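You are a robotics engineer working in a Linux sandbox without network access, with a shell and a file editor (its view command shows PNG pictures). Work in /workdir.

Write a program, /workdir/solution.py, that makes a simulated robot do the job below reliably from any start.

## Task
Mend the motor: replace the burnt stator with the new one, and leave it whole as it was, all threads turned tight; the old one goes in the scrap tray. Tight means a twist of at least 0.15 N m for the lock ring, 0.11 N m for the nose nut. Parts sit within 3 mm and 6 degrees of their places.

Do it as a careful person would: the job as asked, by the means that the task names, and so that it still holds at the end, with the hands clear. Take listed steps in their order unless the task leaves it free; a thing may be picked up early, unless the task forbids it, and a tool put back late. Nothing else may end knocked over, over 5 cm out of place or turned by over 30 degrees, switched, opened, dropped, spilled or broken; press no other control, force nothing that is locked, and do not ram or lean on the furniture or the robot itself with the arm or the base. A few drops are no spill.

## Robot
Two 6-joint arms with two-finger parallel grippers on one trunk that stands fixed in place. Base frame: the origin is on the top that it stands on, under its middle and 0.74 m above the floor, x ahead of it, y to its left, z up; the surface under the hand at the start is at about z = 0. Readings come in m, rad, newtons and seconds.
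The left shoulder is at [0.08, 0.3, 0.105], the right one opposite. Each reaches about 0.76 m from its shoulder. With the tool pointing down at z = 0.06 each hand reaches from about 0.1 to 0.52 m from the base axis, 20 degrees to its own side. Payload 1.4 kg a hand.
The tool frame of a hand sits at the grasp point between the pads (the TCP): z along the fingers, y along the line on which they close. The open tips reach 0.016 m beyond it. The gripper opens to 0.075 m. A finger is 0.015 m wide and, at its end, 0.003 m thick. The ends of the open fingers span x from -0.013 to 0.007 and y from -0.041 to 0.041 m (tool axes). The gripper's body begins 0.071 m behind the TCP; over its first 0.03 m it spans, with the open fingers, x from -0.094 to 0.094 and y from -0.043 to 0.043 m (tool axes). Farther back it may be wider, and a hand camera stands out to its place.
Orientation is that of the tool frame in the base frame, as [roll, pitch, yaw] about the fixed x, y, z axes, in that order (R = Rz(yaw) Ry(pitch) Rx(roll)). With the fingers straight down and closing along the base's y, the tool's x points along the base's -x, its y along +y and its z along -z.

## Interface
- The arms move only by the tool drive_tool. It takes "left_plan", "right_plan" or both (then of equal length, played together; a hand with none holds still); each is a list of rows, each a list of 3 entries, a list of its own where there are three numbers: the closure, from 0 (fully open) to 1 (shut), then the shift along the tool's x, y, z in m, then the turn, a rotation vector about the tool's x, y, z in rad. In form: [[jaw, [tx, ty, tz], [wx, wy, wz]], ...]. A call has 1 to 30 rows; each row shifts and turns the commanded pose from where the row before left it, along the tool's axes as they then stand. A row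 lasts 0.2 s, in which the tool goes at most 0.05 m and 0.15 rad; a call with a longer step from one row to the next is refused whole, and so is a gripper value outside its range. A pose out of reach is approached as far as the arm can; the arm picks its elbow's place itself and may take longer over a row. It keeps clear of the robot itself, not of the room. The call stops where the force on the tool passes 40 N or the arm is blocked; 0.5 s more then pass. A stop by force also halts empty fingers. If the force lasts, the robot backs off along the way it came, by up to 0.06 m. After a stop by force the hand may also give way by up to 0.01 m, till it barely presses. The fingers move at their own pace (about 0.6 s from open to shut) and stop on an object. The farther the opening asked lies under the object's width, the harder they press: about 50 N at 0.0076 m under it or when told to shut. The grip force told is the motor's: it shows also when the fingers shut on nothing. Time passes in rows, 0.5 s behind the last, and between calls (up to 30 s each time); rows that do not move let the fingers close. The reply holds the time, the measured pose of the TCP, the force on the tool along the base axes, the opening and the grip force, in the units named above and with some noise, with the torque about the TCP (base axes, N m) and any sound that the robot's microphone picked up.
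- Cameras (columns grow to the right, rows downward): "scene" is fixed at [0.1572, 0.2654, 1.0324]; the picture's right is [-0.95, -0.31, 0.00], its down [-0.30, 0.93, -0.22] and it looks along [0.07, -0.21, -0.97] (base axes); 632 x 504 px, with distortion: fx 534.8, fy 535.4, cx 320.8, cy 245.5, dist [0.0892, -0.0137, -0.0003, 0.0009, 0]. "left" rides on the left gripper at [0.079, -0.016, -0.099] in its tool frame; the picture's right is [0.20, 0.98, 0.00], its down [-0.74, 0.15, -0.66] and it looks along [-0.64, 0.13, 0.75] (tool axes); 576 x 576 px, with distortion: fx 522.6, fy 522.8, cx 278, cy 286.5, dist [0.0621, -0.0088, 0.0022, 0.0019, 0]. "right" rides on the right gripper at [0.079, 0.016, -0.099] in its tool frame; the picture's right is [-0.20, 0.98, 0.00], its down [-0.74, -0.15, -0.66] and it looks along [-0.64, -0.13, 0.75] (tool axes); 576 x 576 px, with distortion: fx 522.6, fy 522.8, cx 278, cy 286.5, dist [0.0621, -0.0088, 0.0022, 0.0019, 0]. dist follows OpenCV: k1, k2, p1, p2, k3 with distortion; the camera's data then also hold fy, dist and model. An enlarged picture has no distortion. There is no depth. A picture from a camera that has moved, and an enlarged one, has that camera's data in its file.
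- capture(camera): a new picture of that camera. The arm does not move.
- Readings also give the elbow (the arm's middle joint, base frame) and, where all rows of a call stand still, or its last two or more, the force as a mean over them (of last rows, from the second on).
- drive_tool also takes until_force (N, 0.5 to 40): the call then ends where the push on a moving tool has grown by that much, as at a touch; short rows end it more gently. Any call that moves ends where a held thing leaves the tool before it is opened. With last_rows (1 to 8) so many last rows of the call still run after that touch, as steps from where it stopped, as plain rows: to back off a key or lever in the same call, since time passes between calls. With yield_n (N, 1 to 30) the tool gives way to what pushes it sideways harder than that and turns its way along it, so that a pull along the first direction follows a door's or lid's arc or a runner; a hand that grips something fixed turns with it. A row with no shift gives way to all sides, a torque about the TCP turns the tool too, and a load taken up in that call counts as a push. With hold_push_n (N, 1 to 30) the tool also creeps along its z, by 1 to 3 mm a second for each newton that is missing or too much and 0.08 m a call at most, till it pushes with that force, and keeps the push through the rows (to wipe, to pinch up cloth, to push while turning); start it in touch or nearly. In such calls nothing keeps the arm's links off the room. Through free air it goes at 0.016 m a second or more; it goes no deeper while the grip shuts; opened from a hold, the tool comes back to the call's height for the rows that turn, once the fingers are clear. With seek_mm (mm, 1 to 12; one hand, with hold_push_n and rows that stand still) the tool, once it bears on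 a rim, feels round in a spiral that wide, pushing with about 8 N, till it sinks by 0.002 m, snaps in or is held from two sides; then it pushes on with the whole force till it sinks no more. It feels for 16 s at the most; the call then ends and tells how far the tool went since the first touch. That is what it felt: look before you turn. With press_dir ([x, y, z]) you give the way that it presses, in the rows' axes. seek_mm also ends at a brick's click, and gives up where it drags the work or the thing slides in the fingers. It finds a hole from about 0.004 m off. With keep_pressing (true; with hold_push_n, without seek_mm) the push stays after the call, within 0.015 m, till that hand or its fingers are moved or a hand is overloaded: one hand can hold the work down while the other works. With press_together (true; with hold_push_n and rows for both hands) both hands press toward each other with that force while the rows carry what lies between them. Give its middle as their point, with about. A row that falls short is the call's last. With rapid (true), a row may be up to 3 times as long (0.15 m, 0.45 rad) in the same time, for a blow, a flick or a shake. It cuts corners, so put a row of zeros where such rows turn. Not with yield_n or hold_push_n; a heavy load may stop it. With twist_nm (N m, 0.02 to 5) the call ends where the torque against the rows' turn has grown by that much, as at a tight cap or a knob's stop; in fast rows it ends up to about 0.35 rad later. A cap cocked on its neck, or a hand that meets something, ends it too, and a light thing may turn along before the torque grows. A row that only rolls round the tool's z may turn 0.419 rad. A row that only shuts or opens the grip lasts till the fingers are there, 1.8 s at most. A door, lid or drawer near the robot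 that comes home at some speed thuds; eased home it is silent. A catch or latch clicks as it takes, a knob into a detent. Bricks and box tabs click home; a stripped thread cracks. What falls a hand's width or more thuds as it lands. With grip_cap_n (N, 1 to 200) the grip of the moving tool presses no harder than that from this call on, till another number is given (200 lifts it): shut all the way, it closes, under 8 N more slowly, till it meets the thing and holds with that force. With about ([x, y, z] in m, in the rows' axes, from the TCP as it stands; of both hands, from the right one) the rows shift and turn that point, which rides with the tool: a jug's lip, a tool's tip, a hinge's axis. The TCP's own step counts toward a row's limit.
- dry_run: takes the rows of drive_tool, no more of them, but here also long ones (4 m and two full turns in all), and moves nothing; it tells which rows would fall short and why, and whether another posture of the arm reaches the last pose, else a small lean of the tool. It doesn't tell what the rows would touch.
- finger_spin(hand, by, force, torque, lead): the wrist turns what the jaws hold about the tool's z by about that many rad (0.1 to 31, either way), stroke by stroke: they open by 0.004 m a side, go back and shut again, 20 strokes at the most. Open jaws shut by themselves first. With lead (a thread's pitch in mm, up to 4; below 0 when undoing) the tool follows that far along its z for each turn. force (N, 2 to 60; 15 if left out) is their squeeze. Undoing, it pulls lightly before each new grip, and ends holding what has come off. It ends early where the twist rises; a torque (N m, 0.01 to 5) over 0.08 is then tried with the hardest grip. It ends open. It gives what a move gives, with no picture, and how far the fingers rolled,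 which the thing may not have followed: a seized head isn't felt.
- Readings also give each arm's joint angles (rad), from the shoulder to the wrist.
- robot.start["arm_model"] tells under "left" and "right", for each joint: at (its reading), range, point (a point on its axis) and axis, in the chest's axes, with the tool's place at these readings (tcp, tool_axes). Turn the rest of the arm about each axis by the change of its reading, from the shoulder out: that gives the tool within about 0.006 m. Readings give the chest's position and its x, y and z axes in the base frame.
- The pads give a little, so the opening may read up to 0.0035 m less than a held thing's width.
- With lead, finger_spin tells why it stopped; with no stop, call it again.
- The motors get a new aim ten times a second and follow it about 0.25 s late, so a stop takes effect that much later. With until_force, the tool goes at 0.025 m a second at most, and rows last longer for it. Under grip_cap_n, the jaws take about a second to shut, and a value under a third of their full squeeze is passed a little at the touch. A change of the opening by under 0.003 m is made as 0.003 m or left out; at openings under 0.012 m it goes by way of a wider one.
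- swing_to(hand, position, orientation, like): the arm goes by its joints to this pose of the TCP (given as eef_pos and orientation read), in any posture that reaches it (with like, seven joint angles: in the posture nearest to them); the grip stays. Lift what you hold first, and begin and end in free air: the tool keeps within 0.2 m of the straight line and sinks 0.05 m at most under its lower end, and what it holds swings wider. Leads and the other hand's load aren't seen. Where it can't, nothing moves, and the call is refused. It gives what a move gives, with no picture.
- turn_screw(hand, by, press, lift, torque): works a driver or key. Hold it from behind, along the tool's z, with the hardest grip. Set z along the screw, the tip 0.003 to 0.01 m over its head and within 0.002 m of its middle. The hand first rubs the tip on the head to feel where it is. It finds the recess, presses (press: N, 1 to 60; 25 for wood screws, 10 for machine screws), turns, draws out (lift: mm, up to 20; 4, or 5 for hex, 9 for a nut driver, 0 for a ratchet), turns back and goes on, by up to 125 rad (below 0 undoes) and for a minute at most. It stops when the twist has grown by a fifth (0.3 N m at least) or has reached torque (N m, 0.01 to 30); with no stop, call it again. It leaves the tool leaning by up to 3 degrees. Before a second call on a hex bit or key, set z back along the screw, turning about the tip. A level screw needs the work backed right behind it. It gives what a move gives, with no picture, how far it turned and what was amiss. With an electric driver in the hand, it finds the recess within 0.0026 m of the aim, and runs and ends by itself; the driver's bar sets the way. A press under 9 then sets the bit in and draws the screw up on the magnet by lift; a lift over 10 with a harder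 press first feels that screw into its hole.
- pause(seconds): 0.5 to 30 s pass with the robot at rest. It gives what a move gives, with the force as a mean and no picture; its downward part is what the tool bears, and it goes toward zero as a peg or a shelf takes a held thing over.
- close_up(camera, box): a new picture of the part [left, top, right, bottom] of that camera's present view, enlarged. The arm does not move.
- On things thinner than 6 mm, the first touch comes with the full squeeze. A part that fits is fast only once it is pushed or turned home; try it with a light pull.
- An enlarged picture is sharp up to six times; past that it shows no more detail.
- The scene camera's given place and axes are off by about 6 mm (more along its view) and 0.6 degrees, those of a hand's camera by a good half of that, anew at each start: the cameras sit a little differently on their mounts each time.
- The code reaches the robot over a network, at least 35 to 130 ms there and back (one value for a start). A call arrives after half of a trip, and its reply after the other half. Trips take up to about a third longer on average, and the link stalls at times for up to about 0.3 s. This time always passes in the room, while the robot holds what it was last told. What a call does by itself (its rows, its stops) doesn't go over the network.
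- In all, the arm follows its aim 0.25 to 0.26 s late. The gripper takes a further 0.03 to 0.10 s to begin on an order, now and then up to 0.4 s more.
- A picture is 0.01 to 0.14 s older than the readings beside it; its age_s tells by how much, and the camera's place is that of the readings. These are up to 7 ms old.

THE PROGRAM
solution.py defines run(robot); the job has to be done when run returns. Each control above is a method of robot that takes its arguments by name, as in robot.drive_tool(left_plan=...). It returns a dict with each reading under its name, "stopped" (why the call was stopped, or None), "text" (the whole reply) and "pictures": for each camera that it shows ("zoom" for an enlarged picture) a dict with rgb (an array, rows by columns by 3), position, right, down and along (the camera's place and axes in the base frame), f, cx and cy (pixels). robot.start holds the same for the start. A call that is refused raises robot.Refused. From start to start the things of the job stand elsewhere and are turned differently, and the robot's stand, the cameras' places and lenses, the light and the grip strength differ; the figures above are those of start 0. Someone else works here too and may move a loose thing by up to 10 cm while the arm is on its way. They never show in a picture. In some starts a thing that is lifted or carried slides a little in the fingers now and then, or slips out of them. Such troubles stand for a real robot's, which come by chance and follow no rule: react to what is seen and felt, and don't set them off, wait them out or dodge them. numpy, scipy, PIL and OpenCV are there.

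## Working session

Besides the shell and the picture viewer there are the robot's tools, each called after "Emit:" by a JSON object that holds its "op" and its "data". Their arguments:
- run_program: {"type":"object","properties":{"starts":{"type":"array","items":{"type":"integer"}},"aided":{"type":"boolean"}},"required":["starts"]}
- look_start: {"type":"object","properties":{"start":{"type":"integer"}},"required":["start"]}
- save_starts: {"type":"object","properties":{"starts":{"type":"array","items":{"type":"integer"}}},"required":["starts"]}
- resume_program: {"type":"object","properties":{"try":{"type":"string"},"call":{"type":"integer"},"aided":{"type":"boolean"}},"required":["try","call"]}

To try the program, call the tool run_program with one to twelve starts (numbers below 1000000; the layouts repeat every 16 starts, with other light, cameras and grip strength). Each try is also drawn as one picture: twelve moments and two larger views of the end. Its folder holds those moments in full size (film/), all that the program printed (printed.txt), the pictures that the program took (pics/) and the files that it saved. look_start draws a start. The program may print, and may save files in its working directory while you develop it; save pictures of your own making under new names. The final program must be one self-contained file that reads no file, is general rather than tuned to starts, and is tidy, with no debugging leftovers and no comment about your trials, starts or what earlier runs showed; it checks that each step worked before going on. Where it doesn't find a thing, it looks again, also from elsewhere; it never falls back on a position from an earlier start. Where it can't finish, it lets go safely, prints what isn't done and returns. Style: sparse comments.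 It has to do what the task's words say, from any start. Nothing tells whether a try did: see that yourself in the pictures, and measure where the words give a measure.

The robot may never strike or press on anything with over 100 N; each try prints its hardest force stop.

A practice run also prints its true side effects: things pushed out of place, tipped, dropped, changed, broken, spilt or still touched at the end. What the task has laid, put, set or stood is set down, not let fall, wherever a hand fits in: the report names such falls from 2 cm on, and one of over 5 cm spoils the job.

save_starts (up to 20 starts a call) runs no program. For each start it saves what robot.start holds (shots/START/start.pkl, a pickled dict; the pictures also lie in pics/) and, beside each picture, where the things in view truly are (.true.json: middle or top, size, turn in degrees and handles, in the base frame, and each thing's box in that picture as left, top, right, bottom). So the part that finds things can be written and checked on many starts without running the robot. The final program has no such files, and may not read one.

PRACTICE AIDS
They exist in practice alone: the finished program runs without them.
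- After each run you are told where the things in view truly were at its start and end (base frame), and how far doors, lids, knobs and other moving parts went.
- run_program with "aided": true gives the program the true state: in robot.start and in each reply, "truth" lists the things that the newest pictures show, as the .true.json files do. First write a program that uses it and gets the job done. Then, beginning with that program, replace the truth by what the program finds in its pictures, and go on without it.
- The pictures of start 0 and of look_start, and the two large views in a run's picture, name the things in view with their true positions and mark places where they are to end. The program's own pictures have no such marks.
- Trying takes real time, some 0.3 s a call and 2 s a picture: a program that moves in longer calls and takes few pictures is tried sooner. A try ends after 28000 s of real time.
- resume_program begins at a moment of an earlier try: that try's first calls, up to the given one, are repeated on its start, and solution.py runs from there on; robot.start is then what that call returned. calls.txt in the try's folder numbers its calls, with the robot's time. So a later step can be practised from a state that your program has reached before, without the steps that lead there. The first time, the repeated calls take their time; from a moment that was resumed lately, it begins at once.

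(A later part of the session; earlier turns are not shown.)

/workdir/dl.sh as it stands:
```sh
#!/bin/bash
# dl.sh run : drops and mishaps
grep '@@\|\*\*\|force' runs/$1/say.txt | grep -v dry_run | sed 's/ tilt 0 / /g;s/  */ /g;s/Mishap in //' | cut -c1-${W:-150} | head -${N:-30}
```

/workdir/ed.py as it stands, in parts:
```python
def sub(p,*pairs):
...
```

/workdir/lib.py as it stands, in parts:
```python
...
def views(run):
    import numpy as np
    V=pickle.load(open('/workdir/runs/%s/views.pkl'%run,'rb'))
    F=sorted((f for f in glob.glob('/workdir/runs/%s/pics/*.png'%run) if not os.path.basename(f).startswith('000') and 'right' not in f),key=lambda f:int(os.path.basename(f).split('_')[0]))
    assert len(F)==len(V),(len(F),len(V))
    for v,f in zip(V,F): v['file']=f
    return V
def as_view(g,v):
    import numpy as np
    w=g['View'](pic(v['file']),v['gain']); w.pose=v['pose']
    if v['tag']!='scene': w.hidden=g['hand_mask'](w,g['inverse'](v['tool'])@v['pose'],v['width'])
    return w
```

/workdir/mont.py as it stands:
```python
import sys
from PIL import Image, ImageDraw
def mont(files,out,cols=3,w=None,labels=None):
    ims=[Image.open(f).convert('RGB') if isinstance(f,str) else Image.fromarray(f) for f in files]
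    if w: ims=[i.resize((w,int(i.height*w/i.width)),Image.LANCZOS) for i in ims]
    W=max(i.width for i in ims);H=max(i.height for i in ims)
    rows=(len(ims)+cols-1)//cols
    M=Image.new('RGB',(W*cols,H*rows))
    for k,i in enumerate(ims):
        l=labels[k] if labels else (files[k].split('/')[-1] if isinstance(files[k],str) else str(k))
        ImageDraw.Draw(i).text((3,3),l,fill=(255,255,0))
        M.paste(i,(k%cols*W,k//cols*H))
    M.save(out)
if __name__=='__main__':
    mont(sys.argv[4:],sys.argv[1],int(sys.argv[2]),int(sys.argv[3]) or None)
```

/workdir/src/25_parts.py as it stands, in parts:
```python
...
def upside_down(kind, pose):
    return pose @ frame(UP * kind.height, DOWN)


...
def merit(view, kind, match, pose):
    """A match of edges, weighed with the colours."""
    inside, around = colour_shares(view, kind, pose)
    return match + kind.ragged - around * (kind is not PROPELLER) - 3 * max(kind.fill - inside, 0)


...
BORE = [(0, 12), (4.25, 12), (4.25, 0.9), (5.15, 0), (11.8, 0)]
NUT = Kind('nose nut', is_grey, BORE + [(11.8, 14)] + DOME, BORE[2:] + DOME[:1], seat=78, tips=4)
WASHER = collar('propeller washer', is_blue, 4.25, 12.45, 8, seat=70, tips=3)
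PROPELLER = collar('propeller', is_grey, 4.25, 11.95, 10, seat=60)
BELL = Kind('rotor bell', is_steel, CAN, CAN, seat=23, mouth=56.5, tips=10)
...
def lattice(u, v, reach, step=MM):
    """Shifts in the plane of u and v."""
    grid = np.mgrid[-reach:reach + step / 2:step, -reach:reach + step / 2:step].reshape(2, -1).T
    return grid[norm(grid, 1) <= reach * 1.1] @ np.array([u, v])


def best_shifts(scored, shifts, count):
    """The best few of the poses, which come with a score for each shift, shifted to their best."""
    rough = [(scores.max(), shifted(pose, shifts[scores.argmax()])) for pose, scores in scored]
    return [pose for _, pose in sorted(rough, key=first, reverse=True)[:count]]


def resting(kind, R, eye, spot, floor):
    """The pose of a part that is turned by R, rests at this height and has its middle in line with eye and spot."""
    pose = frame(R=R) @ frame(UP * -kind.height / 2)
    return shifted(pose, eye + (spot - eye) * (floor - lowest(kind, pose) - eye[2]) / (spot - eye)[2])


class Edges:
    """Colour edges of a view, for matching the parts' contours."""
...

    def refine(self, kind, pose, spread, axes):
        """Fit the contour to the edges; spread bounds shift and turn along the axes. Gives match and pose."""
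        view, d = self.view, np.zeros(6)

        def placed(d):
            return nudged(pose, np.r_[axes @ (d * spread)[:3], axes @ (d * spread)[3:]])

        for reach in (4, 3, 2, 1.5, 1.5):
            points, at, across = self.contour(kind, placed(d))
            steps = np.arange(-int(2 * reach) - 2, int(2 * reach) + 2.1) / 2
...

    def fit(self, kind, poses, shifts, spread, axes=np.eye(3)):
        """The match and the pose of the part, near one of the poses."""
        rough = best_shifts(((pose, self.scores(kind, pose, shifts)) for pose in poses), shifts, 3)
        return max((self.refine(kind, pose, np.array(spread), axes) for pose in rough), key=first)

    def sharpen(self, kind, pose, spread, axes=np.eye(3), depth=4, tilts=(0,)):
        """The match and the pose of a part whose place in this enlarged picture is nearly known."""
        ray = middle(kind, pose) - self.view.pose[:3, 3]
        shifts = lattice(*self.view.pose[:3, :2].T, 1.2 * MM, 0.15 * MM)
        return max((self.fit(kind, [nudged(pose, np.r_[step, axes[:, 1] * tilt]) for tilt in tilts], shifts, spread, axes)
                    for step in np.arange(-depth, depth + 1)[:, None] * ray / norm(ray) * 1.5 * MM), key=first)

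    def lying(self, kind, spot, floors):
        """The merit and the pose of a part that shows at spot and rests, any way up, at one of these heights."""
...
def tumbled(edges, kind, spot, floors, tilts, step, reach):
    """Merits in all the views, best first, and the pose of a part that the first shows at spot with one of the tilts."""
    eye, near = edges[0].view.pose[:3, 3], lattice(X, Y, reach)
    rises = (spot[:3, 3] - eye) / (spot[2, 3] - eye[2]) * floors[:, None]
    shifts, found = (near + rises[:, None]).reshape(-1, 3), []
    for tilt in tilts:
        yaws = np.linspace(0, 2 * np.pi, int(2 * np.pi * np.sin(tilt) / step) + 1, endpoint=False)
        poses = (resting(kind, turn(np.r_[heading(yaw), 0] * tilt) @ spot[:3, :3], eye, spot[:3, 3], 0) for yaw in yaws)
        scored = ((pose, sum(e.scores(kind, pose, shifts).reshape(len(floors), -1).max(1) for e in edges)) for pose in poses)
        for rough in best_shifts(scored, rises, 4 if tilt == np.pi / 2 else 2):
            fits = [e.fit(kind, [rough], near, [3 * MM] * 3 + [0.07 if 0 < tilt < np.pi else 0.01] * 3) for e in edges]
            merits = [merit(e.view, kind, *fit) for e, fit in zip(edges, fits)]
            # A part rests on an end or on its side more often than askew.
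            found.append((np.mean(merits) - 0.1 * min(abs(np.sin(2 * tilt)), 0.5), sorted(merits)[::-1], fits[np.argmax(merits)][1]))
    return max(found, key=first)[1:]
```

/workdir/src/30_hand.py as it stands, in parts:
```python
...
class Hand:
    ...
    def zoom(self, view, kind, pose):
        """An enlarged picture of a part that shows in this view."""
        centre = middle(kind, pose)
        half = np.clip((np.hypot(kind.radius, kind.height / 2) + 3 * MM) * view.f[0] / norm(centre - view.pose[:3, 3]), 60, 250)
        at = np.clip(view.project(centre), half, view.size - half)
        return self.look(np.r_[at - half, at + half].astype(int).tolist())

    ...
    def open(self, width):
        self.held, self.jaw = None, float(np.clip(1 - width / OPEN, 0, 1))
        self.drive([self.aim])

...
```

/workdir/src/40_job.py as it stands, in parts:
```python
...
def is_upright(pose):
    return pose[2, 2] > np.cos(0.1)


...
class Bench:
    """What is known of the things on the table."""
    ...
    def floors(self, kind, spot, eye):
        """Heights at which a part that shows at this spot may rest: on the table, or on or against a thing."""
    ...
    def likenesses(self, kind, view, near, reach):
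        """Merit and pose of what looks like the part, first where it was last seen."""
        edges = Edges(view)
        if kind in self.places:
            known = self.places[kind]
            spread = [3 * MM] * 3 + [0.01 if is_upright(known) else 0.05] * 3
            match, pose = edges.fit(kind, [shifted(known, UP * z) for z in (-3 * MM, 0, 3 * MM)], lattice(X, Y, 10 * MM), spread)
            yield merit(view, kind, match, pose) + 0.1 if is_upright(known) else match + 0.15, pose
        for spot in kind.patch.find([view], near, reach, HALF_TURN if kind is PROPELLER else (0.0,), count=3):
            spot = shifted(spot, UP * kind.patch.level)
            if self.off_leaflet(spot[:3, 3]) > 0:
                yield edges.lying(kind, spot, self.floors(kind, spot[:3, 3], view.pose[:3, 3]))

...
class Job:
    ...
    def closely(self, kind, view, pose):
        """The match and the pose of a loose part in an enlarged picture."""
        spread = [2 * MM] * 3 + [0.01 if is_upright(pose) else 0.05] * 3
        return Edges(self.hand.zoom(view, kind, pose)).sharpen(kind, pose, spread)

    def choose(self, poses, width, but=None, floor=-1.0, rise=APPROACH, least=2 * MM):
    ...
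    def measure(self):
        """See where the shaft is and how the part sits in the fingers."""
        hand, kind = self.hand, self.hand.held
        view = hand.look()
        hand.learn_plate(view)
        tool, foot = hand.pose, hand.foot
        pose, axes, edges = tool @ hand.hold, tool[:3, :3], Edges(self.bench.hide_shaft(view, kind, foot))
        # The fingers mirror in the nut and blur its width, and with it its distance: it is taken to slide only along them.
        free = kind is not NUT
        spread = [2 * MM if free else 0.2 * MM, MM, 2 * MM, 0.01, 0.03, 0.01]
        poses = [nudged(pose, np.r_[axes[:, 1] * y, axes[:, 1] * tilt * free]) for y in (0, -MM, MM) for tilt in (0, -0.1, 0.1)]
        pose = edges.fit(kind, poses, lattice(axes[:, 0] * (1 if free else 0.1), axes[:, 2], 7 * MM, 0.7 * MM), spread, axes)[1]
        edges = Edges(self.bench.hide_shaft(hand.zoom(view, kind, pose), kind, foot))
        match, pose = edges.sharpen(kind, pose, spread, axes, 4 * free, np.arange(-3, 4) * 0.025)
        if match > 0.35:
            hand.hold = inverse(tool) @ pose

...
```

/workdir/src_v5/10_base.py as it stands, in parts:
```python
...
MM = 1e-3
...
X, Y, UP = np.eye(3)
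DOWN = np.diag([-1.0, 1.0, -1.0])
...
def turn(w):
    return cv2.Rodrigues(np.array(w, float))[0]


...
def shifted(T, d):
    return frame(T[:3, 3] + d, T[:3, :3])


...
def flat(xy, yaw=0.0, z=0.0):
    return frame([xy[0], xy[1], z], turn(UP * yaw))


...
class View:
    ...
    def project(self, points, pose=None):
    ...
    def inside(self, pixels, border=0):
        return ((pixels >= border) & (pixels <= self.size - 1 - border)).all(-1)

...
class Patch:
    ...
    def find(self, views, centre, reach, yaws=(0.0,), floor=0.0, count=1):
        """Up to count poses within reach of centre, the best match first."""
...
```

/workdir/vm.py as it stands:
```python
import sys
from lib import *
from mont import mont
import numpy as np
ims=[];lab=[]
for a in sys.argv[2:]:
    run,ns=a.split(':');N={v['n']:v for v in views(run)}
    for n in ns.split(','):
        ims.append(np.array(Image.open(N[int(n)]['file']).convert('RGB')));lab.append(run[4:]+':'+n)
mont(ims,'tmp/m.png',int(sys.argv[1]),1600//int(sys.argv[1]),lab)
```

```bash
cd /workdir && cat td.py ts.py ts2.py lib.py mk.py ed.py && cat src/dev_tail.py
```

```text
# sight on given views, bench rebuilt from the truth: td.py run:n[:kind] ...
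from z1 import *
import time
class H: pass
NAME=lambda k:'long propeller' if k is PROPELLER else k.name
ims=[]
for a in sys.argv[1:]:
    r,n=a.split(':')[:2];v={v['n']:v for v in views(r)}[int(n)]
    T=v['truth'];h=H();h.motor=v['motor'];h.held=None;b=Bench(h);b.stack={};k=K[v['name']]
    for o in K.values():
        t=T.get(NAME(o))
        if not t or o is k: continue
        P=flat(t['centre'][:2],t['yaw']*DEG,t['foot_top_z'][0])
        if norm(P[:2,3]-b.axis)<0.015: b.stack[o]=o.seat; b.blades=t['yaw']*DEG if o is PROPELLER else b.blades
        elif P[2,3]<0.01: b.places[o]=P
    t=T['scrap tray'];b.tray=flat(t['centre'][:2],t['yaw']*DEG);t=T[NAME(k)]
    w=as_view(g,v);t0=time.time();p=b.sight(k,w,np.array(t['centre'][:2])+.03,0.12);t1=time.time()
    print(a,'truth',t['centre'],t['tilt'],'seen',None if p is None else (middle(k,p).round(3).tolist(),round(np.degrees(np.arccos(min(1,p[2,2]))))),'%.1fs'%(t1-t0),[[round(float(x[0]),2) for x in b.likenesses(k,u,np.array(t['centre'][:2])+.03,.12)] for u in (b.without_known(w,k),w)])
    ims.append(draw(w,k,p) if p is not None else np.clip(w.rgb,0,255).astype(np.uint8))
mont(ims,'tmp/m.png',4,400)
# sight regression: every view in which the target stands on the table
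from z1 import *
class H: pass
NAME=lambda k:'long propeller' if k is PROPELLER else k.name
rng=np.random.default_rng(0);out=[]
for r in sys.argv[2:]:
    seen={}
    for v in views(r):
        if v['tag'] not in ('pick','watch','set_down') or v['n']<40 or v['hold'] is not None or v['name'] is None: continue
        T=v['truth'];h=H();h.motor=v['motor'];h.held=None;b=Bench(h);b.stack={};k=K[v['name']]
        seen[k]=seen.get(k,0)+1
        if seen[k]>6: continue
        for o in K.values():
            t=T.get(NAME(o))
            if not t: continue
            P=flat(t['centre'][:2],t['yaw']*DEG,t['foot_top_z'][0])
            if norm(P[:2,3]-b.axis)<0.015: b.stack[o]=o.seat; b.blades=t['yaw']*DEG if o is PROPELLER else b.blades
            elif P[2,3]<0.01: b.places[o]=P
        if k not in b.places or T[NAME(k)]['n']!=v['n']: continue
        t=T['scrap tray'];b.tray=flat(t['centre'][:2],t['yaw']*DEG)
        P=b.places.pop(k);w=as_view(g,v);at=w.project(middle(k,P))
        if not w.inside(at,30) or w.hidden[int(at[1]),int(at[0])]: continue
        p=b.sight(k,w,P[:2,3]+rng.normal(0,.03,2),0.12)
        ok=p is not None and norm(middle(k,p)[:2]-P[:2,3])<0.016
        b.places[k]=shifted(P,np.r_[rng.normal(0,.003,2),0]);m,p2=next(b.likenesses(k,b.without_known(w,k),P[:2,3],.02));m=m if ok and norm(p2[:3,3]-p[:3,3])<.004 else 0
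        out.append(dict(r=r,n=v['n'],tag=v['tag'],k=k.name,ok=ok,m=m,tilt=p[2,2] if ok else 1))
pickle.dump(out,open(sys.argv[1],'wb'))
import pickle,numpy as np
O=pickle.load(open('tmp/tsa.pkl','rb'))+pickle.load(open('tmp/tsb.pkl','rb'))
for k in sorted({o['k'] for o in O}):
    t=sorted([o for o in O if o['k']==k],key=lambda o:o['m'])
    print(k,len(t),'median %.2f'%np.median([o['m'] for o in t]),'tilted',[(o['r'],o['n']) for o in t if abs(o['tilt'])<.99][:3],'worst',' '.join('%s:%d/%s=%.2f'%(o['r'].replace('_start','s'),o['n'],o['tag'][:2],o['m']) for o in t[:6]))
import sys,glob,json,pickle,os
from PIL import Image
def load_src(*files):
    g={'__name__':'sol'}
    src=''.join(open('/workdir/src/'+f).read() for f in files)
    exec(compile(src,'sol','exec'),g);return {k:v for k,v in g.items() if k!='__name__'}
def pic(f):
    f=f[:-4] if f.endswith('.png') else f
    import numpy as np
    p=json.load(open(f+'.json'));p['rgb']=np.array(Image.open(f+'.png').convert('RGB'));return p
def views(run):
    import numpy as np
    V=pickle.load(open('/workdir/runs/%s/views.pkl'%run,'rb'))
    F=sorted((f for f in glob.glob('/workdir/runs/%s/pics/*.png'%run) if not os.path.basename(f).startswith('000') and 'right' not in f),key=lambda f:int(os.path.basename(f).split('_')[0]))
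    assert len(F)==len(V),(len(F),len(V))
    for v,f in zip(V,F): v['file']=f
    return V
def as_view(g,v):
    import numpy as np
    w=g['View'](pic(v['file']),v['gain']); w.pose=v['pose']
    if v['tag']!='scene': w.hidden=g['hand_mask'](w,g['inverse'](v['tool'])@v['pose'],v['width'])
    return w
# usage: mk.py "files" [run tag]
import sys,pickle,base64,ast
src=''.join(open('/workdir/src/'+f+'.py').read() for f in sys.argv[1].split())+open('/workdir/src/dev_tail.py').read()
if len(sys.argv)>2:
    n,b=pickle.load(open('/workdir/runs/%s/ck.pkl'%sys.argv[2],'rb'))[sys.argv[3]]
    src=src.replace('_RESUME = None','_RESUME = %r'%base64.b64encode(b).decode());print('resume at call',n)
ast.parse(src);open('/workdir/solution.py','w').write(src)
import os
if os.environ.get('DROP'):
    src=src.replace('_DROP = 0.0','_DROP = '+os.environ['DROP']);open('/workdir/solution.py','w').write(src)

if os.environ.get('TUMBLE'):
    src=src.replace('_TUMBLE = 0.0','_TUMBLE = '+os.environ['TUMBLE']);open('/workdir/solution.py','w').write(src)
def sub(p,*pairs):
    p='/workdir/src/'+p+'.py';s=open(p).read()
    for a,b in zip(pairs[::2],pairs[1::2]):
        if isinstance(a,tuple):
            i=s.index(a[0]);j=s.index(a[1],i) if a[1] else len(s);s=s[:i]+b+s[j:]
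        else:
            assert s.count(a)==1,(s.count(a),a);s=s.replace(a,b)
    open(p,'w').write(s)


import pickle as _pk, time as _tm, io as _io, base64 as _b64, zlib as _zl, sys as _sys
np.set_printoptions(linewidth=220, suppress=True, precision=1)
_LOG = []
_TXT = []
_CK = {}
_VIEWS = []
_P = []
_J = []
_RESUME = None
_KINDS = ('NUT', 'WASHER', 'PROPELLER', 'BELL', 'SPACER', 'RING', 'OLD', 'NEW', 'TRAY', 'BASE', 'PLUG', 'WIRES')
_DEPTH = [0]


def say(*a):
    _TXT.append('#%d t%d ' % ((_P[0].n, _P[0].clock) if _P else (0, 0)) + ' ' * _DEPTH[0] + ' '.join(('%.2f' % x) if isinstance(x, float) else str(x) for x in a))


class _Pick(_pk.Pickler):
    def persistent_id(s, o):
        if isinstance(o, _Proxy): return 'robot'
        if isinstance(o, (Kind, Patch)): return next(k for k in _KINDS if globals()[k] is o)
        if isinstance(o, type) and o.__module__ == _Proxy.__module__ and globals().get(o.__name__) is o: return o.__name__


class _Unpick(_pk.Unpickler):
    def persistent_load(s, k):
        return _P[0] if k == 'robot' else globals()[k]


def _dump(obj):
    b = _io.BytesIO(); _Pick(b, 4).dump(obj); return _zl.compress(b.getvalue())


def checkpoint(tag, obj):
    _CK[tag] = (_P[0].n, _dump((_P[0].n, _P[0].truth, obj)))


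def truth(name):
    t = _P[0].truth.get('long propeller' if name == 'propeller' else name)
    return t and '{%s z%s yaw %s tilt %s n%d}' % (t['centre'][:2], t['foot_top_z'][0], t['yaw'], t['tilt'], t['n'])


class _Proxy:
    def __init__(s, robot):
        s._r = robot; s.start = robot.start; s.Refused = robot.Refused; s.n = 0; s.truth = {}; s.clock = 0
        s._keep('start', {}, robot.start)

    def _keep(s, name, kw, r):
        s.clock = r.get('clock', s.clock)
        for t in r.get('truth', []):
            if 'centre' in t: s.truth[t['name']] = dict(t, n=s.n)
        _LOG.append((s.n, name, kw, {k: (v if k != 'pictures' else {c: {a: b for a, b in p.items() if a != 'rgb'} for c, p in v.items()}) for k, v in r.items()}))

    def __getattr__(s, name):
        f = getattr(s._r, name)

        def g(**kw):
            r = f(**kw); s.n += 1; s._keep(name, kw, r)
            extra = [l for l in r['text'].split('\n') if l and not l.startswith(('left_', 'right_', 'chest', 'clock', 'left joints', 'truth', 'stops so far', 'every row'))]
            if name not in ('capture', 'close_up') and (r.get('stopped') or extra):
                say('!!', name, str(extra)[:230])
            return r
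        return g


def _short(x):
    if isinstance(x, Kind): return x.name.split()[-1]
    if isinstance(x, np.ndarray) and x.shape == (4, 4): return 'T%s tilt %.0f yaw %.0f' % (x[:3, 3] * 1e3, np.degrees(np.arccos(np.clip(x[2, 2], -1, 1))), bearing(x[:2, 0 if abs(x[2, 2]) > 0.9 else 2]) / DEG)
    if isinstance(x, np.ndarray) and x.shape == (2,): return str(x * 1e3)
    if isinstance(x, (bool, np.bool_)) or x is None: return str(x)
    if isinstance(x, (float, int, np.floating)): return '%.4g' % x
    if isinstance(x, (tuple, list)) and len(x) < 5: return '(' + ' '.join(_short(v) for v in x) + ')'
    return '.'


def _state():
    h = _J[0].hand; s = h.stance(h.pose)
    t = '| tcp%s r%.2f l%.2f w%.1f' % (np.r_[s[:2] - h.motor[:2, 3], s[2]] * 1e3, s[3], -s[5], h.width * 1e3)
    if h.held: t += ' foot%s hold%s %.1f' % (((h.pose @ h.hold)[:3, 3] - h.motor[:3, 3]) * 1e3, h.hold[:3, 3] * 1e3, h.lean / DEG)
    return t + ' tw%.2f' % h.twist


def _trace(cls, name, enter=False, state=True, real=False):
    f = getattr(cls, name)

    def g(self, *a, **kw):
        head = name + '(' + ' '.join(_short(x) for x in a) + ')'
        if enter: say(head); _DEPTH[0] += 1
        try:
            r = f(self, *a, **kw)
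        except (Mishap, Trouble) as e:
            if not getattr(e, 'told', 0): say('** %s in %s: %s' % (type(e).__name__, head, str(e)[:150]), _state()); e.told = 1
            raise
        finally:
            if enter: _DEPTH[0] -= 1
        if not enter: say(head, '->', _short(r), _state() if state else '', (truth(a[0].name) or '') if real and isinstance(a[0], Kind) else '')
        return r
    setattr(cls, name, g)


for _n in 'make_room survey take_off put_on recover search fetch pick park scrap offer unscrew screw_on retire'.split(): _trace(Job, _n, True)
for _n in 'twirl comes_away measure press tighten set_down'.split(): _trace(Job, _n)
_trace(Job, 'study', state=False, real=True)
_trace(Hand, 'shut'); _trace(Hand, 'feel_round'); _trace(Hand, 'learn_seat', state=False)
_trace(Bench, 'still_bare', state=False); _trace(Bench, 'sight', state=False, real=True); _trace(Bench, 'level_on_shaft', state=False, real=True); _trace(Edges, 'sharpen', state=False)
_look, _learn, _persist, _scene = Hand.look, Hand.learn_plate, Job.persist, Job.scene


def _keepview(h, v, tag):
    v.rec = dict(n=_P[0].n, tag=tag, name=_J[0].todo[0][1].name if _J[0].todo else None, gain=v.gain, f=v.f, c=v.c, k=v.k, pose=v.pose, given=v.given, q=h.q, play=h.swivel - h.q[0], tool=h.pose, motor=h.motor, width=h.width, hold=h.hold if h.held else None, truth=dict(_P[0].truth))
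    _VIEWS.append(v.rec); return v


def _learn2(h, v, *a, **kw):
    before = h.pose; ok = _learn(h, v, *a, **kw); d = gap(h.pose, before)
    v.rec.update(pose=v.pose, tool=h.pose, motor=h.motor)
    if not ok or kw or norm(d[:3]) > 1.2 * MM: say('plate', ok, d * ([1e3] * 3 + [57.3] * 3), h.state[h.MOTOR] * [1e3, 1e3, 57.3])
    return ok


def _persist2(job, step, kind):
    checkpoint(job.todo[0][0].split()[1] + '_' + kind.name.split()[-1], job)
    return _persist(job, step, kind)


Hand.look = lambda h, box=None: _keepview(h, _look(h, box), _sys._getframe(1).f_code.co_name if not box else 'zoom_' + _sys._getframe(2).f_code.co_name)
_zoom = Hand.zoom


def _zoom2(h, view, kind, pose):
    v = _zoom(h, view, kind, pose); v.rec['part'] = pose; return v


Hand.zoom = _zoom2
Job.scene = lambda job: _keepview(job.hand, _scene(job), 'scene')
Hand.learn_plate, Job.persist = _learn2, _persist2
_init = Job.__init__
Job.__init__ = lambda job, robot: (_J.append(job), _init(job, robot))[1]
_run = run


def run(robot):
    p = _Proxy(robot); _P.append(p); t = _tm.time(); c = _tm.process_time()
    try:
        if _RESUME:
            p.n, p.truth, job = _Unpick(_io.BytesIO(_zl.decompress(_b64.b64decode(_RESUME)))).load()
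            _J.append(job)
            if 'resume' in globals(): resume(p, job)
            else: job.mend(); job.retire()
        else:
            _run(p)
    except Exception:
        import traceback; say(traceback.format_exc()); print(traceback.format_exc()[-600:])
    finally:
        say('real', round(_tm.time() - t), 'cpu', round(_tm.process_time() - c), 'calls', p.n)
        if _J: checkpoint('end', _J[0])
        _pk.dump(_LOG, open('log.pkl', 'wb')); _pk.dump(_CK, open('ck.pkl', 'wb')); open('say.txt', 'w').write('\n'.join(_TXT) + '\n')
        _pk.dump(_VIEWS, open('views.pkl', 'wb'))


_DROP = 0.0
_travel = Hand.travel
_dropped = set()


def _travel2(h, goal):
    job = _J[0]
    if not hasattr(h, 'rng'): h.rng = np.random.default_rng(int(abs(h.mount[0, 3] * 1e7 + _P[0].start['pictures']['left']['rgb'].sum() // 1000)) + 2)
    route = h.route(goal)
    if h.held and job.todo and len(route) > 5 and (job.todo[0][0], h.held.name) not in _dropped:
        _dropped.add((job.todo[0][0], h.held.name))
        if h.rng.random() < _DROP:
            h.move(*route[:h.rng.integers(1, len(route) + 1)])
            tilt = h.rng.choice([0, 0, 0, 0, 0, 0, 0.25, -0.25]) if h.pose[2, 3] > 0.125 and h.held is not PROPELLER else 0
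            if tilt: h.move(h.pose @ frame(R=turn(Y * tilt)))
            say('@@ DROP', h.held.name, 'tilt', tilt, _state())
            h.jaw = 0.0
            h.drive([h.aim])
    return _travel(h, goal)


Hand.travel = _travel2


_TUMBLE = 0.0
_set_down, _put_on = Job.set_down, Job.put_on
_tumbled = set()


def _set_down2(job, kind, tool, width):
    h = job.hand
    if kind not in _tumbled and kind not in (PROPELLER, OLD):
        _tumbled.add(kind)
        if h.rng.random() < _TUMBLE:
            lean = h.rng.uniform(0.9, 1.15)
            poses = [hand_down(tool[:2, 3], 0.075, h.azimuth(tool[:2, 3]) + r, s * lean) for r in h.rng.permutation([1.5, -1.5, 1, -1]) for s in h.rng.permutation([1, -1])]
            pose = job.choose(poses, OPEN, rise=0)
            if pose is not None:
                _travel(h, pose)
                say('@@ DROP', kind.name, 'lean', lean, _state())
                h.jaw = 0.0
                h.drive([h.aim])
    return _set_down(job, kind, tool, width)


def _put_on2(job, kind):
    if _TUMBLE and kind is RING and 'flip' not in _tumbled:
        _tumbled.add('flip')
        if job.hand.rng.random() < 0.4:
            say('@@ FLIP')
            job.bench.either_way.discard(RING); job.bench.places[RING] = upside_down(RING, job.bench.places[RING])
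    return _put_on(job, kind)


Job.set_down, Job.put_on = _set_down2, _put_on2
```

```bash
cd /workdir && cat z1.py && python3 - <<'E'
from ed import sub
sub('25_parts',
"""        if kind is PROPELLER:
            shifts = (shifts + spot[:3, 0] * np.arange(-45, 46, 15)[:, None, None] * MM).reshape(-1, 3)
        match, pose = self.fit(kind, poses, shifts, spread)
        if kind is BELL:
            # Its outline is the same either way up, but only the open cup fits the edges of an open cup.
            cup = self.fit(kind, [upside_down(kind, pose)], lattice(X, Y, 3 * MM), spread)
            match, pose = cup if cup[0] + 0.2 > match else (match, pose)
        worth = merit(self.view, kind, match, pose)
        if worth > 0.75 or kind is PROPELLER:
            return worth, pose
""",
"""        if kind is PROPELLER:
            shifts = (shifts + spot[:3, 0] * np.arange(-45, 46, 15)[:, None, None] * MM).reshape(-1, 3)
        match, pose = self.fit(kind, poses, shifts, spread)
        if kind is BELL:
            # Its outline is the same either way up, but only the open cup fits the edges of an open cup.
            cup = self.fit(kind, [upside_down(kind, pose)], lattice(X, Y, 3 * MM), spread)
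            match, pose = cup if cup[0] + 0.2 > match else (match, pose)
        if kind is NUT:
            cup = self.fit(kind, [upside_down(kind, pose) for pose in poses], shifts, spread)
            if 'DBG' in globals(): DBG.append((match, cup[0]))
            match, pose = cup if cup[0] - 0.05 > match else (match, pose)
        worth = merit(self.view, kind, match, pose)
        if worth > 0.75 or kind is PROPELLER:
            return worth, pose
""")
E
cat > tmp/q5.py <<'E'
import sys; sys.path.insert(0,'/workdir')
from z1 import *
class H: pass
NAME=lambda k:'long propeller' if k is PROPELLER else k.name
G=Edges.lying.__globals__; G['DBG']=DBG=[]
for r in sys.argv[1:]:
    c=0
    for v in views(r):
        if v['tag'] not in ('pick','watch','set_down') or v['n']<40 or v['hold'] is not None or v['name']!='nose nut': continue
        T=v['truth'];h=H();h.motor=v['motor'];h.held=None;b=Bench(h);b.stack={};k=NUT
        t=T['nose nut']
        if t['n']!=v['n']: continue
        w=as_view(g,v);at=w.project(np.array(t['centre']))
        if not w.inside(at,30) or w.hidden[int(at[1]),int(at[0])]: continue
        c+=1
        if c>8: break
        DBG.clear()
        e=Edges(w); spot=flat(t['centre'][:2],0,NUT.patch.level)
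        sp=NUT.patch.find([w],np.array(t['centre'][:2]),0.03)
        if not sp: print(r,v['n'],'nospot'); continue
        spot=shifted(sp[0],UP*NUT.patch.level)
        m,p=e.lying(NUT,spot,b.floors(NUT,spot[:3,3],w.pose[:3,3]))
        print(r,v['n'],v['tag'],'tilt',t['tilt'],'up %.2f down %.2f'%DBG[0],'-> %.2f %.2f'%(m,p[2,2]))
E
OMP_NUM_THREADS=1 python3 tmp/q5.py 031_start107 $(ls runs | grep '^030' | head -5) 2>&1 | tail -60
```

```text
from lib import *
import numpy as np
from mont import mont
g=load_src('10_base.py','20_plate.py','25_parts.py','30_hand.py','40_job.py');globals().update(g)
np.set_printoptions(linewidth=220,suppress=True,precision=2)
K={k.name:k for k in (NUT,WASHER,PROPELLER,BELL,SPACER,RING,OLD,NEW)}
def draw(w,kind,pose,sc=1):
    im=np.clip(w.rgb*1.1,0,255).astype(np.uint8).copy()
    if sc!=1: im=cv2.resize(im,None,fx=sc,fy=sc,interpolation=cv2.INTER_CUBIC)
    _,at,_=Edges(w).contour(kind,pose)
    for p in at: cv2.circle(im,tuple((p*sc+(sc-1)/2).round().astype(int)),2,(255,255,0),-1)
    return im
if __name__=='__main__':
    V={v['n']:v for v in views(sys.argv[1])};ims=[]
    for n in map(int,sys.argv[2:]):
        v=V[n];w=as_view(g,v);k=K[v['name']];print(n,w.size,w.f,v['part'][:3,3]*1e3)
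        ims.append(draw(w,k,flat(v['motor'][:2,3],0,k.seat)))
    mont(ims,'tmp/m.png',3,560)
031_start107 137 set_down tilt 0 up 0.89 down 0.44 -> 0.89 1.00
031_start107 575 pick tilt 0 up 0.92 down 0.46 -> 0.92 1.00
031_start107 577 pick tilt 0 up 0.83 down 0.46 -> 0.83 1.00
031_start107 598 watch tilt 180 up 0.95 down 0.88 -> 0.95 1.00
031_start107 602 pick tilt 180 up 0.90 down 0.89 -> 0.90 1.00
031_start107 604 pick tilt 180 up 0.85 down 0.78 -> 0.75 1.00
031_start107 630 set_down tilt 180 up 0.87 down 0.89 -> 0.87 1.00
031_start107 633 pick tilt 180 up 0.81 down 0.87 -> 0.87 -1.00
030_start80 137 set_down tilt 0 up 0.89 down 0.37 -> 0.89 1.00
030_start80 532 pick tilt 0 up 0.88 down 0.37 -> 0.88 1.00
030_start80 534 pick tilt 0 up 0.91 down 0.36 -> 0.91 1.00
030_start81 138 set_down tilt 0 up 0.90 down 0.42 -> 0.90 1.00
030_start81 527 pick tilt 0 up 0.88 down 0.37 -> 0.88 1.00
030_start81 529 pick tilt 0 up 0.87 down 0.45 -> 0.87 1.00
030_start82 137 set_down tilt 0 up 0.89 down 0.41 -> 0.89 1.00
030_start82 517 pick tilt 0 up 0.87 down 0.42 -> 0.87 1.00
030_start82 519 pick tilt 0 up 0.89 down 0.45 -> 0.89 1.00
030_start83 138 set_down tilt 0 up 0.80 down 0.33 -> 0.80 1.00
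030_start83 539 pick tilt 0 up 0.83 down 0.35 -> 0.83 1.00
030_start83 541 pick tilt 0 up 0.81 down 0.36 -> 0.81 1.00
030_start84 137 set_down tilt 0 up 0.94 down 0.44 -> 0.94 1.00
030_start84 567 pick tilt 0 up 0.87 down 0.51 -> 0.87 1.00
030_start84 569 pick tilt 0 up 0.87 down 0.40 -> 0.87 1.00
```

```bash
cd /workdir && python3 - <<'E'
from ed import sub
sub('25_parts',
("""        if kind is BELL:
            # Its outline is the same""", """        worth = merit(self.view, kind, match, pose)
        if worth > 0.75 or"""),
"""        if not kind.two_way:
            # The outline is much the same either way up, but only the open end fits the edges of an open end.
            cup = self.fit(kind, [upside_down(kind, pose) for pose in poses], shifts, spread)
            match, pose = cup if cup[0] + 0.2 > match else (match, pose)
""")
E
grep -n "def lying" -A 22 src/25_parts.py; OMP_NUM_THREADS=1 python3 td.py 031_start107:598 031_start107:602 031_start107:604 031_start107:630 031_start99:824; ls runs | tr '\n' ' '
```

```text
254:    def lying(self, kind, spot, floors):
255-        """The merit and the pose of a part that shows at spot and rests, any way up, at one of these heights."""
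256-        poses = [resting(kind, spot[:3, :3], self.view.pose[:3, 3], spot[:3, 3], floor) for floor in floors]
257-        spread = [3 * MM] * 3 + [0.01] * 3
258-        shifts = lattice(X, Y, 25 * MM if kind is BELL else 10 * MM)
259-        if kind is PROPELLER:
260-            shifts = (shifts + spot[:3, 0] * np.arange(-45, 46, 15)[:, None, None] * MM).reshape(-1, 3)
261-        match, pose = self.fit(kind, poses, shifts, spread)
262-        if not kind.two_way:
263-            # The outline is much the same either way up, but only the open end fits the edges of an open end.
264-            cup = self.fit(kind, [upside_down(kind, pose) for pose in poses], shifts, spread)
265-            match, pose = cup if cup[0] + 0.2 > match else (match, pose)
266-        worth = merit(self.view, kind, match, pose)
267-        if worth > 0.75 or kind is PROPELLER:
268-            return worth, pose
269-        tilts = (0.3, 0.6, 1.0) * int(floors[-1] > 5 * MM) + (np.pi / 2,)
270-        (tilted,), fallen = tumbled([self], kind, spot, floors[1:], tilts, 0.2, 6 * MM + kind.height / 5)
271-        return (tilted, fallen) if tilted > worth + 0.08 else (worth, pose)
272-
273-
274-def tumbled(edges, kind, spot, floors, tilts, step, reach):
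275-    """Merits in all the views, best first, and the pose of a part that the first shows at spot with one of the tilts."""
276-    eye, near = edges[0].view.pose[:3, 3], lattice(X, Y, reach)
031_start107:598 truth [0.201, 0.169, 0.013] 180 seen ([0.203, 0.17, 0.013], 180) 0.2s [[0.88, 0.48, 0.43], [0.88, -0.01, 0.21]]
031_start107:602 truth [0.201, 0.169, 0.013] 180 seen ([0.202, 0.168, 0.011], 180) 0.2s [[0.89, 0.19, 0.11], [0.89, -0.07, 0.08]]
031_start107:604 truth [0.201, 0.169, 0.013] 180 seen ([0.203, 0.167, 0.021], 0) 0.4s [[0.75, 0.2], [0.75, 0.24]]
031_start107:630 truth [0.267, 0.178, 0.013] 180 seen ([0.267, 0.176, 0.011], 180) 0.2s [[0.89, 0.32, 0.32], [0.89, 0.3, 0.12]]
031_start99:824 truth [0.383, 0.152, 0.01] 152 seen None 1.6s [[0.36, 0.09], [0.36, 0.28]]
002_start0 003_start14 004_start0 005_start0 005_start4 005_start7 007_start14 008_start24 008_start8 009_start0 010_start0 011_start0 012_start0 013_start0 014_start0 014_start1 014_start13 014_start16 014_start2 014_start3 015_start14 016_start14 017_start14 018_start4 018_start8 019_start19 019_start23 019_start26 019_start30 020_start19 020_start8 021_start0 021_start1 021_start22 021_start23 021_start30 021_start8 022_start0 022_start1 022_start13 022_start16 022_start22 022_start23 023_start1 023_start16 023_start23 023_start32 023_start33 023_start34 023_start37 023_start41 024_start1 024_start16 024_start23 024_start32 024_start33 024_start34 024_start37 024_start41 025_start32 025_start35 025_start36 025_start38 025_start39 025_start42 025_start44 025_start45 028_start32 028_start45 028_start46 028_start47 028_start48 028_start51 028_start55 028_start57 029_start64 029_start65 029_start66 029_start67 029_start68 029_start70 029_start71 029_start76 030_start80 030_start81 030_start82 030_start83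 030_start84 030_start85 030_start86 030_start88 030_start89 030_start92 030_start93 031_start100 031_start101 031_start102 031_start103 031_start106 031_start107 031_start110 031_start111 031_start96 031_start97 031_start98 031_start99 032_start101 033_start101 
```

```bash
cd /workdir && python3 vm.py 2 031_start99:824 031_start107:604; ./dl.sh 031_start99 | tail -20 | cut -c1-220
```

```text
#129 t199 @@ DROP nose nut tilt 0.00 | tcp[ -1. 3.3 134.4] r1.95 l0.00 w21.5 foot[ -1.4 2.8 114.3] hold[ 0.7 0. 20.1] 0.1 tw-0.01
#130 t200 ** park(nut): the part slipped out of the fingers | tcp[ -0.7 3.5 135.8] r1.94 l-0.00 w75.0 tw0.02
#360 t373 @@ DROP rotor bell tilt 0.00 | tcp[ 8.1 27.6 136.1] r0.01 l-0.01 w52.2 foot[ 6.3 28.5 110.5] hold[ 1.7 0. 25.5] -0.2 tw0.06
#361 t374 ** park(bell): the part slipped out of the fingers | tcp[ 8.2 27.6 135.8] r0.01 l-0.01 w75.0 tw-0.01
#819 t914 @@ DROP propeller | tcp[ 39.1 58.3 132.3] r1.44 l-0.01 w23.0 foot[ 38.2 56.8 114.4] hold[ 1.6 0. 17.9] -0.8 tw0.03
#820 t916 ** offer(propeller): the part slipped out of the fingers | tcp[ 38.4 57.6 132.2] r1.44 l-0.01 w75.0 tw-0.03
#939 t1058 ** fetch(propeller): the propeller lies out of reach | tcp[ 69.2 193. 38.7] r-1.19 l0.01 w45.2 tw0.09
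#952 t1073 ** fetch(propeller): the propeller lies out of reach | tcp[ 81.6 -4.4 140.7] r1.57 l-0.00 w45.2 tw-0.08
#965 t1089 ** fetch(propeller): the propeller lies out of reach | tcp[ 80.9 -3.2 140.5] r1.56 l-0.00 w45.2 tw-0.03
#978 t1105 ** fetch(propeller): the propeller lies out of reach | tcp[ 79.5 -2.8 139.7] r1.56 l0.00 w45.2 tw-0.03
#991 t1122 ** fetch(propeller): the propeller lies out of reach | tcp[ 78.4 -2.4 140.7] r1.56 l0.00 w45.2 tw-0.04
#1004 t1139 ** fetch(propeller): the propeller lies out of reach | tcp[ 79. -3. 139.2] r1.56 l0.00 w45.2 tw-0.05
#1017 t1155 ** fetch(propeller): the propeller lies out of reach | tcp[ 80.6 -3.1 139.4] r1.56 l0.00 w45.2 tw-0.07
#1030 t1172 ** fetch(propeller): the propeller lies out of reach | tcp[ 80. -2.2 139.3] r1.56 l-0.00 w45.2 tw-0.03
#1043 t1189 ** fetch(propeller): the propeller lies out of reach | tcp[ 80.1 -3. 139.2] r1.56 l0.00 w45.2 tw-0.05
#1056 t1206 ** fetch(propeller): the propeller lies out of reach | tcp[ 79.5 -2.1 139.4] r1.56 l0.00 w45.2 tw-0.04
#1069 t1223 ** fetch(propeller): the propeller lies out of reach | tcp[ 81.1 -2.7 138.5] r1.56 l-0.00 w45.2 tw-0.05
```

View /workdir/tmp/m.png

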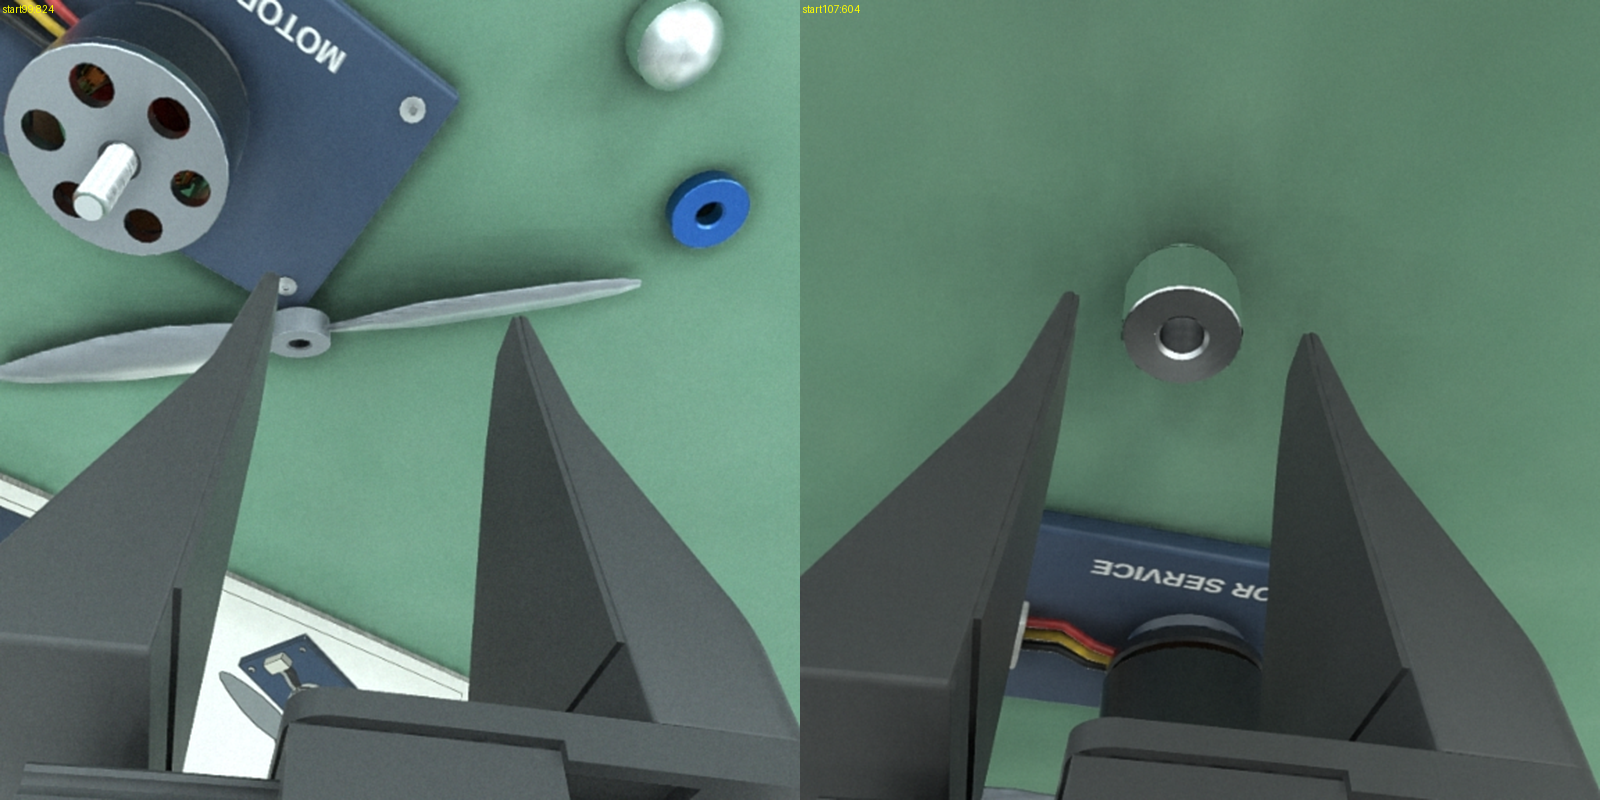

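```bash
cd /workdir && python3 - <<'E'
from ed import sub
sub('25_parts',
("""        poses = [resting(kind, spot[:3, :3], self.view.pose[:3, 3], spot[:3, 3], floor) for floor in floors]""", """def tumbled("""),
"""        def poses(R):
            return [resting(kind, spot[:3, :3] @ R, self.view.pose[:3, 3], spot[:3, 3], floor) for floor in floors]

        shifts = lattice(X, Y, 25 * MM if kind is BELL else 10 * MM)
        if kind is PROPELLER:
            shifts = (shifts + spot[:3, 0] * np.arange(-45, 46, 15)[:, None, None] * MM).reshape(-1, 3)
        match, pose = self.fit(kind, poses(np.eye(3)), shifts, spread(3 * MM, 0.01))
        if not kind.two_way:
            # The outline is much the same either way up, but only the open end fits the edges of an open end.
            cup = self.fit(kind, poses(DOWN) + [upside_down(kind, pose)], shifts, spread(3 * MM, 0.01))
            match, pose = cup if cup[0] + 0.2 > match else (match, pose)
        worth, propped = merit(self.view, kind, match, pose), floors[-1] > 5 * MM
        if worth > 0.75 or kind is PROPELLER and not propped:
            return worth, pose
        if kind is PROPELLER:
            rolled = [pose for roll in (-0.5, -0.25, 0.25, 0.5) for pose in poses(turn(X * roll))]
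            match, fallen = self.fit(kind, rolled, shifts, spread(3 * MM, 0.07))
            tilted = merit(self.view, kind, match, fallen)
        else:
            tilts = (0.3, 0.6, 1.0) * int(propped) + (np.pi / 2,)
            (tilted,), fallen = tumbled([self], kind, spot, floors[1:], tilts, 0.2, 6 * MM + kind.height / 5)
        return (tilted, fallen) if tilted > worth + 0.08 else (worth, pose)


""",
"""def best_shifts(scored""", """def spread(shift, tilt):
    return np.repeat([shift, tilt], 3)


def best_shifts(scored""",
"""e.fit(kind, [rough], near, [3 * MM] * 3 + [0.07 if 0 < tilt < np.pi else 0.01] * 3)""", """e.fit(kind, [rough], near, spread(3 * MM, 0.07 if 0 < tilt < np.pi else 0.01))""")
s=open('src/25_parts.py').read()
s=s.replace("def refine(self, kind, pose, spread, axes)","def refine(self, kind, pose, freedom, axes)").replace("spread bounds shift and turn along the axes","freedom bounds shift and turn along the axes").replace("(d * spread)","(d * freedom)")
s=s.replace("def fit(self, kind, poses, shifts, spread, axes","def fit(self, kind, poses, shifts, freedom, axes").replace("np.array(spread), axes","np.array(freedom), axes")
s=s.replace("def sharpen(self, kind, pose, spread, axes","def sharpen(self, kind, pose, freedom, axes").replace("shifts, spread, axes)","shifts, freedom, axes)")
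open('src/25_parts.py','w').write(s)
sub('40_job',
"""            spread = [3 * MM] * 3 + [0.01 if is_upright(known) else 0.05] * 3
            match, pose = edges.fit(kind, [shifted(known, UP * z) for z in (-3 * MM, 0, 3 * MM)], lattice(X, Y, 10 * MM), spread)
""","""            poses = [shifted(known, UP * z) for z in (-3 * MM, 0, 3 * MM)]
            match, pose = edges.fit(kind, poses, lattice(X, Y, 10 * MM), spread(3 * MM, 0.01 if is_upright(known) else 0.05))
""",
"""        spread = [2 * MM] * 3 + [0.01 if is_upright(pose) else 0.05] * 3
        return Edges(self.hand.zoom(view, kind, pose)).sharpen(kind, pose, spread)
""","""        return Edges(self.hand.zoom(view, kind, pose)).sharpen(kind, pose, spread(2 * MM, 0.01 if is_upright(pose) else 0.05))
""",
"""        free = kind is not NUT
        spread = [2 * MM if free else 0.2 * MM""","""        free = kind is not NUT
        freedom = [2 * MM if free else 0.2 * MM""",
"0.7 * MM), spread, axes)[1]","0.7 * MM), freedom, axes)[1]",
"edges.sharpen(kind, pose, spread, axes, 4 * free","edges.sharpen(kind, pose, freedom, axes, 4 * free")
E
grep -n "spread" src/[1-4]*.py | cut -c1-170; OMP_NUM_THREADS=1 python3 td.py 031_start107:598 031_start107:602 031_start107:604 031_start107:630 031_start99:824;  python3 vw.py 031_start99 | tr ' ' '\n' | awk -F: '$1>820 && $1<945' | tr '\n' ' '
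```

```text
src/25_parts.py:166:def spread(shift, tilt):
src/25_parts.py:266:        match, pose = self.fit(kind, poses(np.eye(3)), shifts, spread(3 * MM, 0.01))
src/25_parts.py:269:            cup = self.fit(kind, poses(DOWN) + [upside_down(kind, pose)], shifts, spread(3 * MM, 0.01))
src/25_parts.py:276:            match, fallen = self.fit(kind, rolled, shifts, spread(3 * MM, 0.07))
src/25_parts.py:294:            fits = [e.fit(kind, [rough], near, spread(3 * MM, 0.07 if 0 < tilt < np.pi else 0.01)) for e in edges]
src/40_job.py:149:            match, pose = edges.fit(kind, poses, lattice(X, Y, 10 * MM), spread(3 * MM, 0.01 if is_upright(known) else 0.05))
src/40_job.py:403:        return Edges(self.hand.zoom(view, kind, pose)).sharpen(kind, pose, spread(2 * MM, 0.01 if is_upright(pose) else 0.05))
031_start107:598 truth [0.201, 0.169, 0.013] 180 seen ([0.203, 0.169, 0.011], 180) 0.2s [[0.87, 0.48, 0.43], [0.87, -0.01, 0.21]]
031_start107:602 truth [0.201, 0.169, 0.013] 180 seen ([0.202, 0.168, 0.011], 180) 0.2s [[0.89, 0.19, 0.11], [0.89, -0.07, 0.08]]
031_start107:604 truth [0.201, 0.169, 0.013] 180 seen ([0.203, 0.167, 0.021], 0) 0.4s [[0.75, 0.2], [0.75, 0.24]]
031_start107:630 truth [0.267, 0.178, 0.013] 180 seen ([0.267, 0.176, 0.011], 180) 0.2s [[0.89, 0.32, 0.32], [0.89, 0.3, 0.12]]
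031_start99:824 truth [0.383, 0.152, 0.01] 152 seen None 1.7s [[0.36, 0.09], [0.36, 0.28]]
824:watch/propeller 825:scene/propeller 828:watch/propeller 835:watch/propeller 838:watch/propeller 841:sweep/propeller 844:watch/propeller 847:sweep/propeller 850:sweep/propeller 853:watch/propeller 856:watch/propeller 859:sweep/propeller 862:watch/propeller 865:sweep/propeller 868:watch/propeller 871:sweep/propeller 874:sweep/propeller 877:sweep/propeller 880:sweep/propeller 883:sweep/propeller 886:sweep/propeller 889:sweep/propeller 892:watch/propeller 895:sweep/propeller 898:watch/propeller 901:watch/propeller 904:sweep/propeller 907:watch/propeller 908:zoom__zoom2/propeller 911:watch/propeller 914:watch/propeller 917:watch/propeller 920:pick/washer 922:pick/washer 923:zoom__zoom2/washer 932:park/washer 939:set_down/washer 943:watch/propeller 
```

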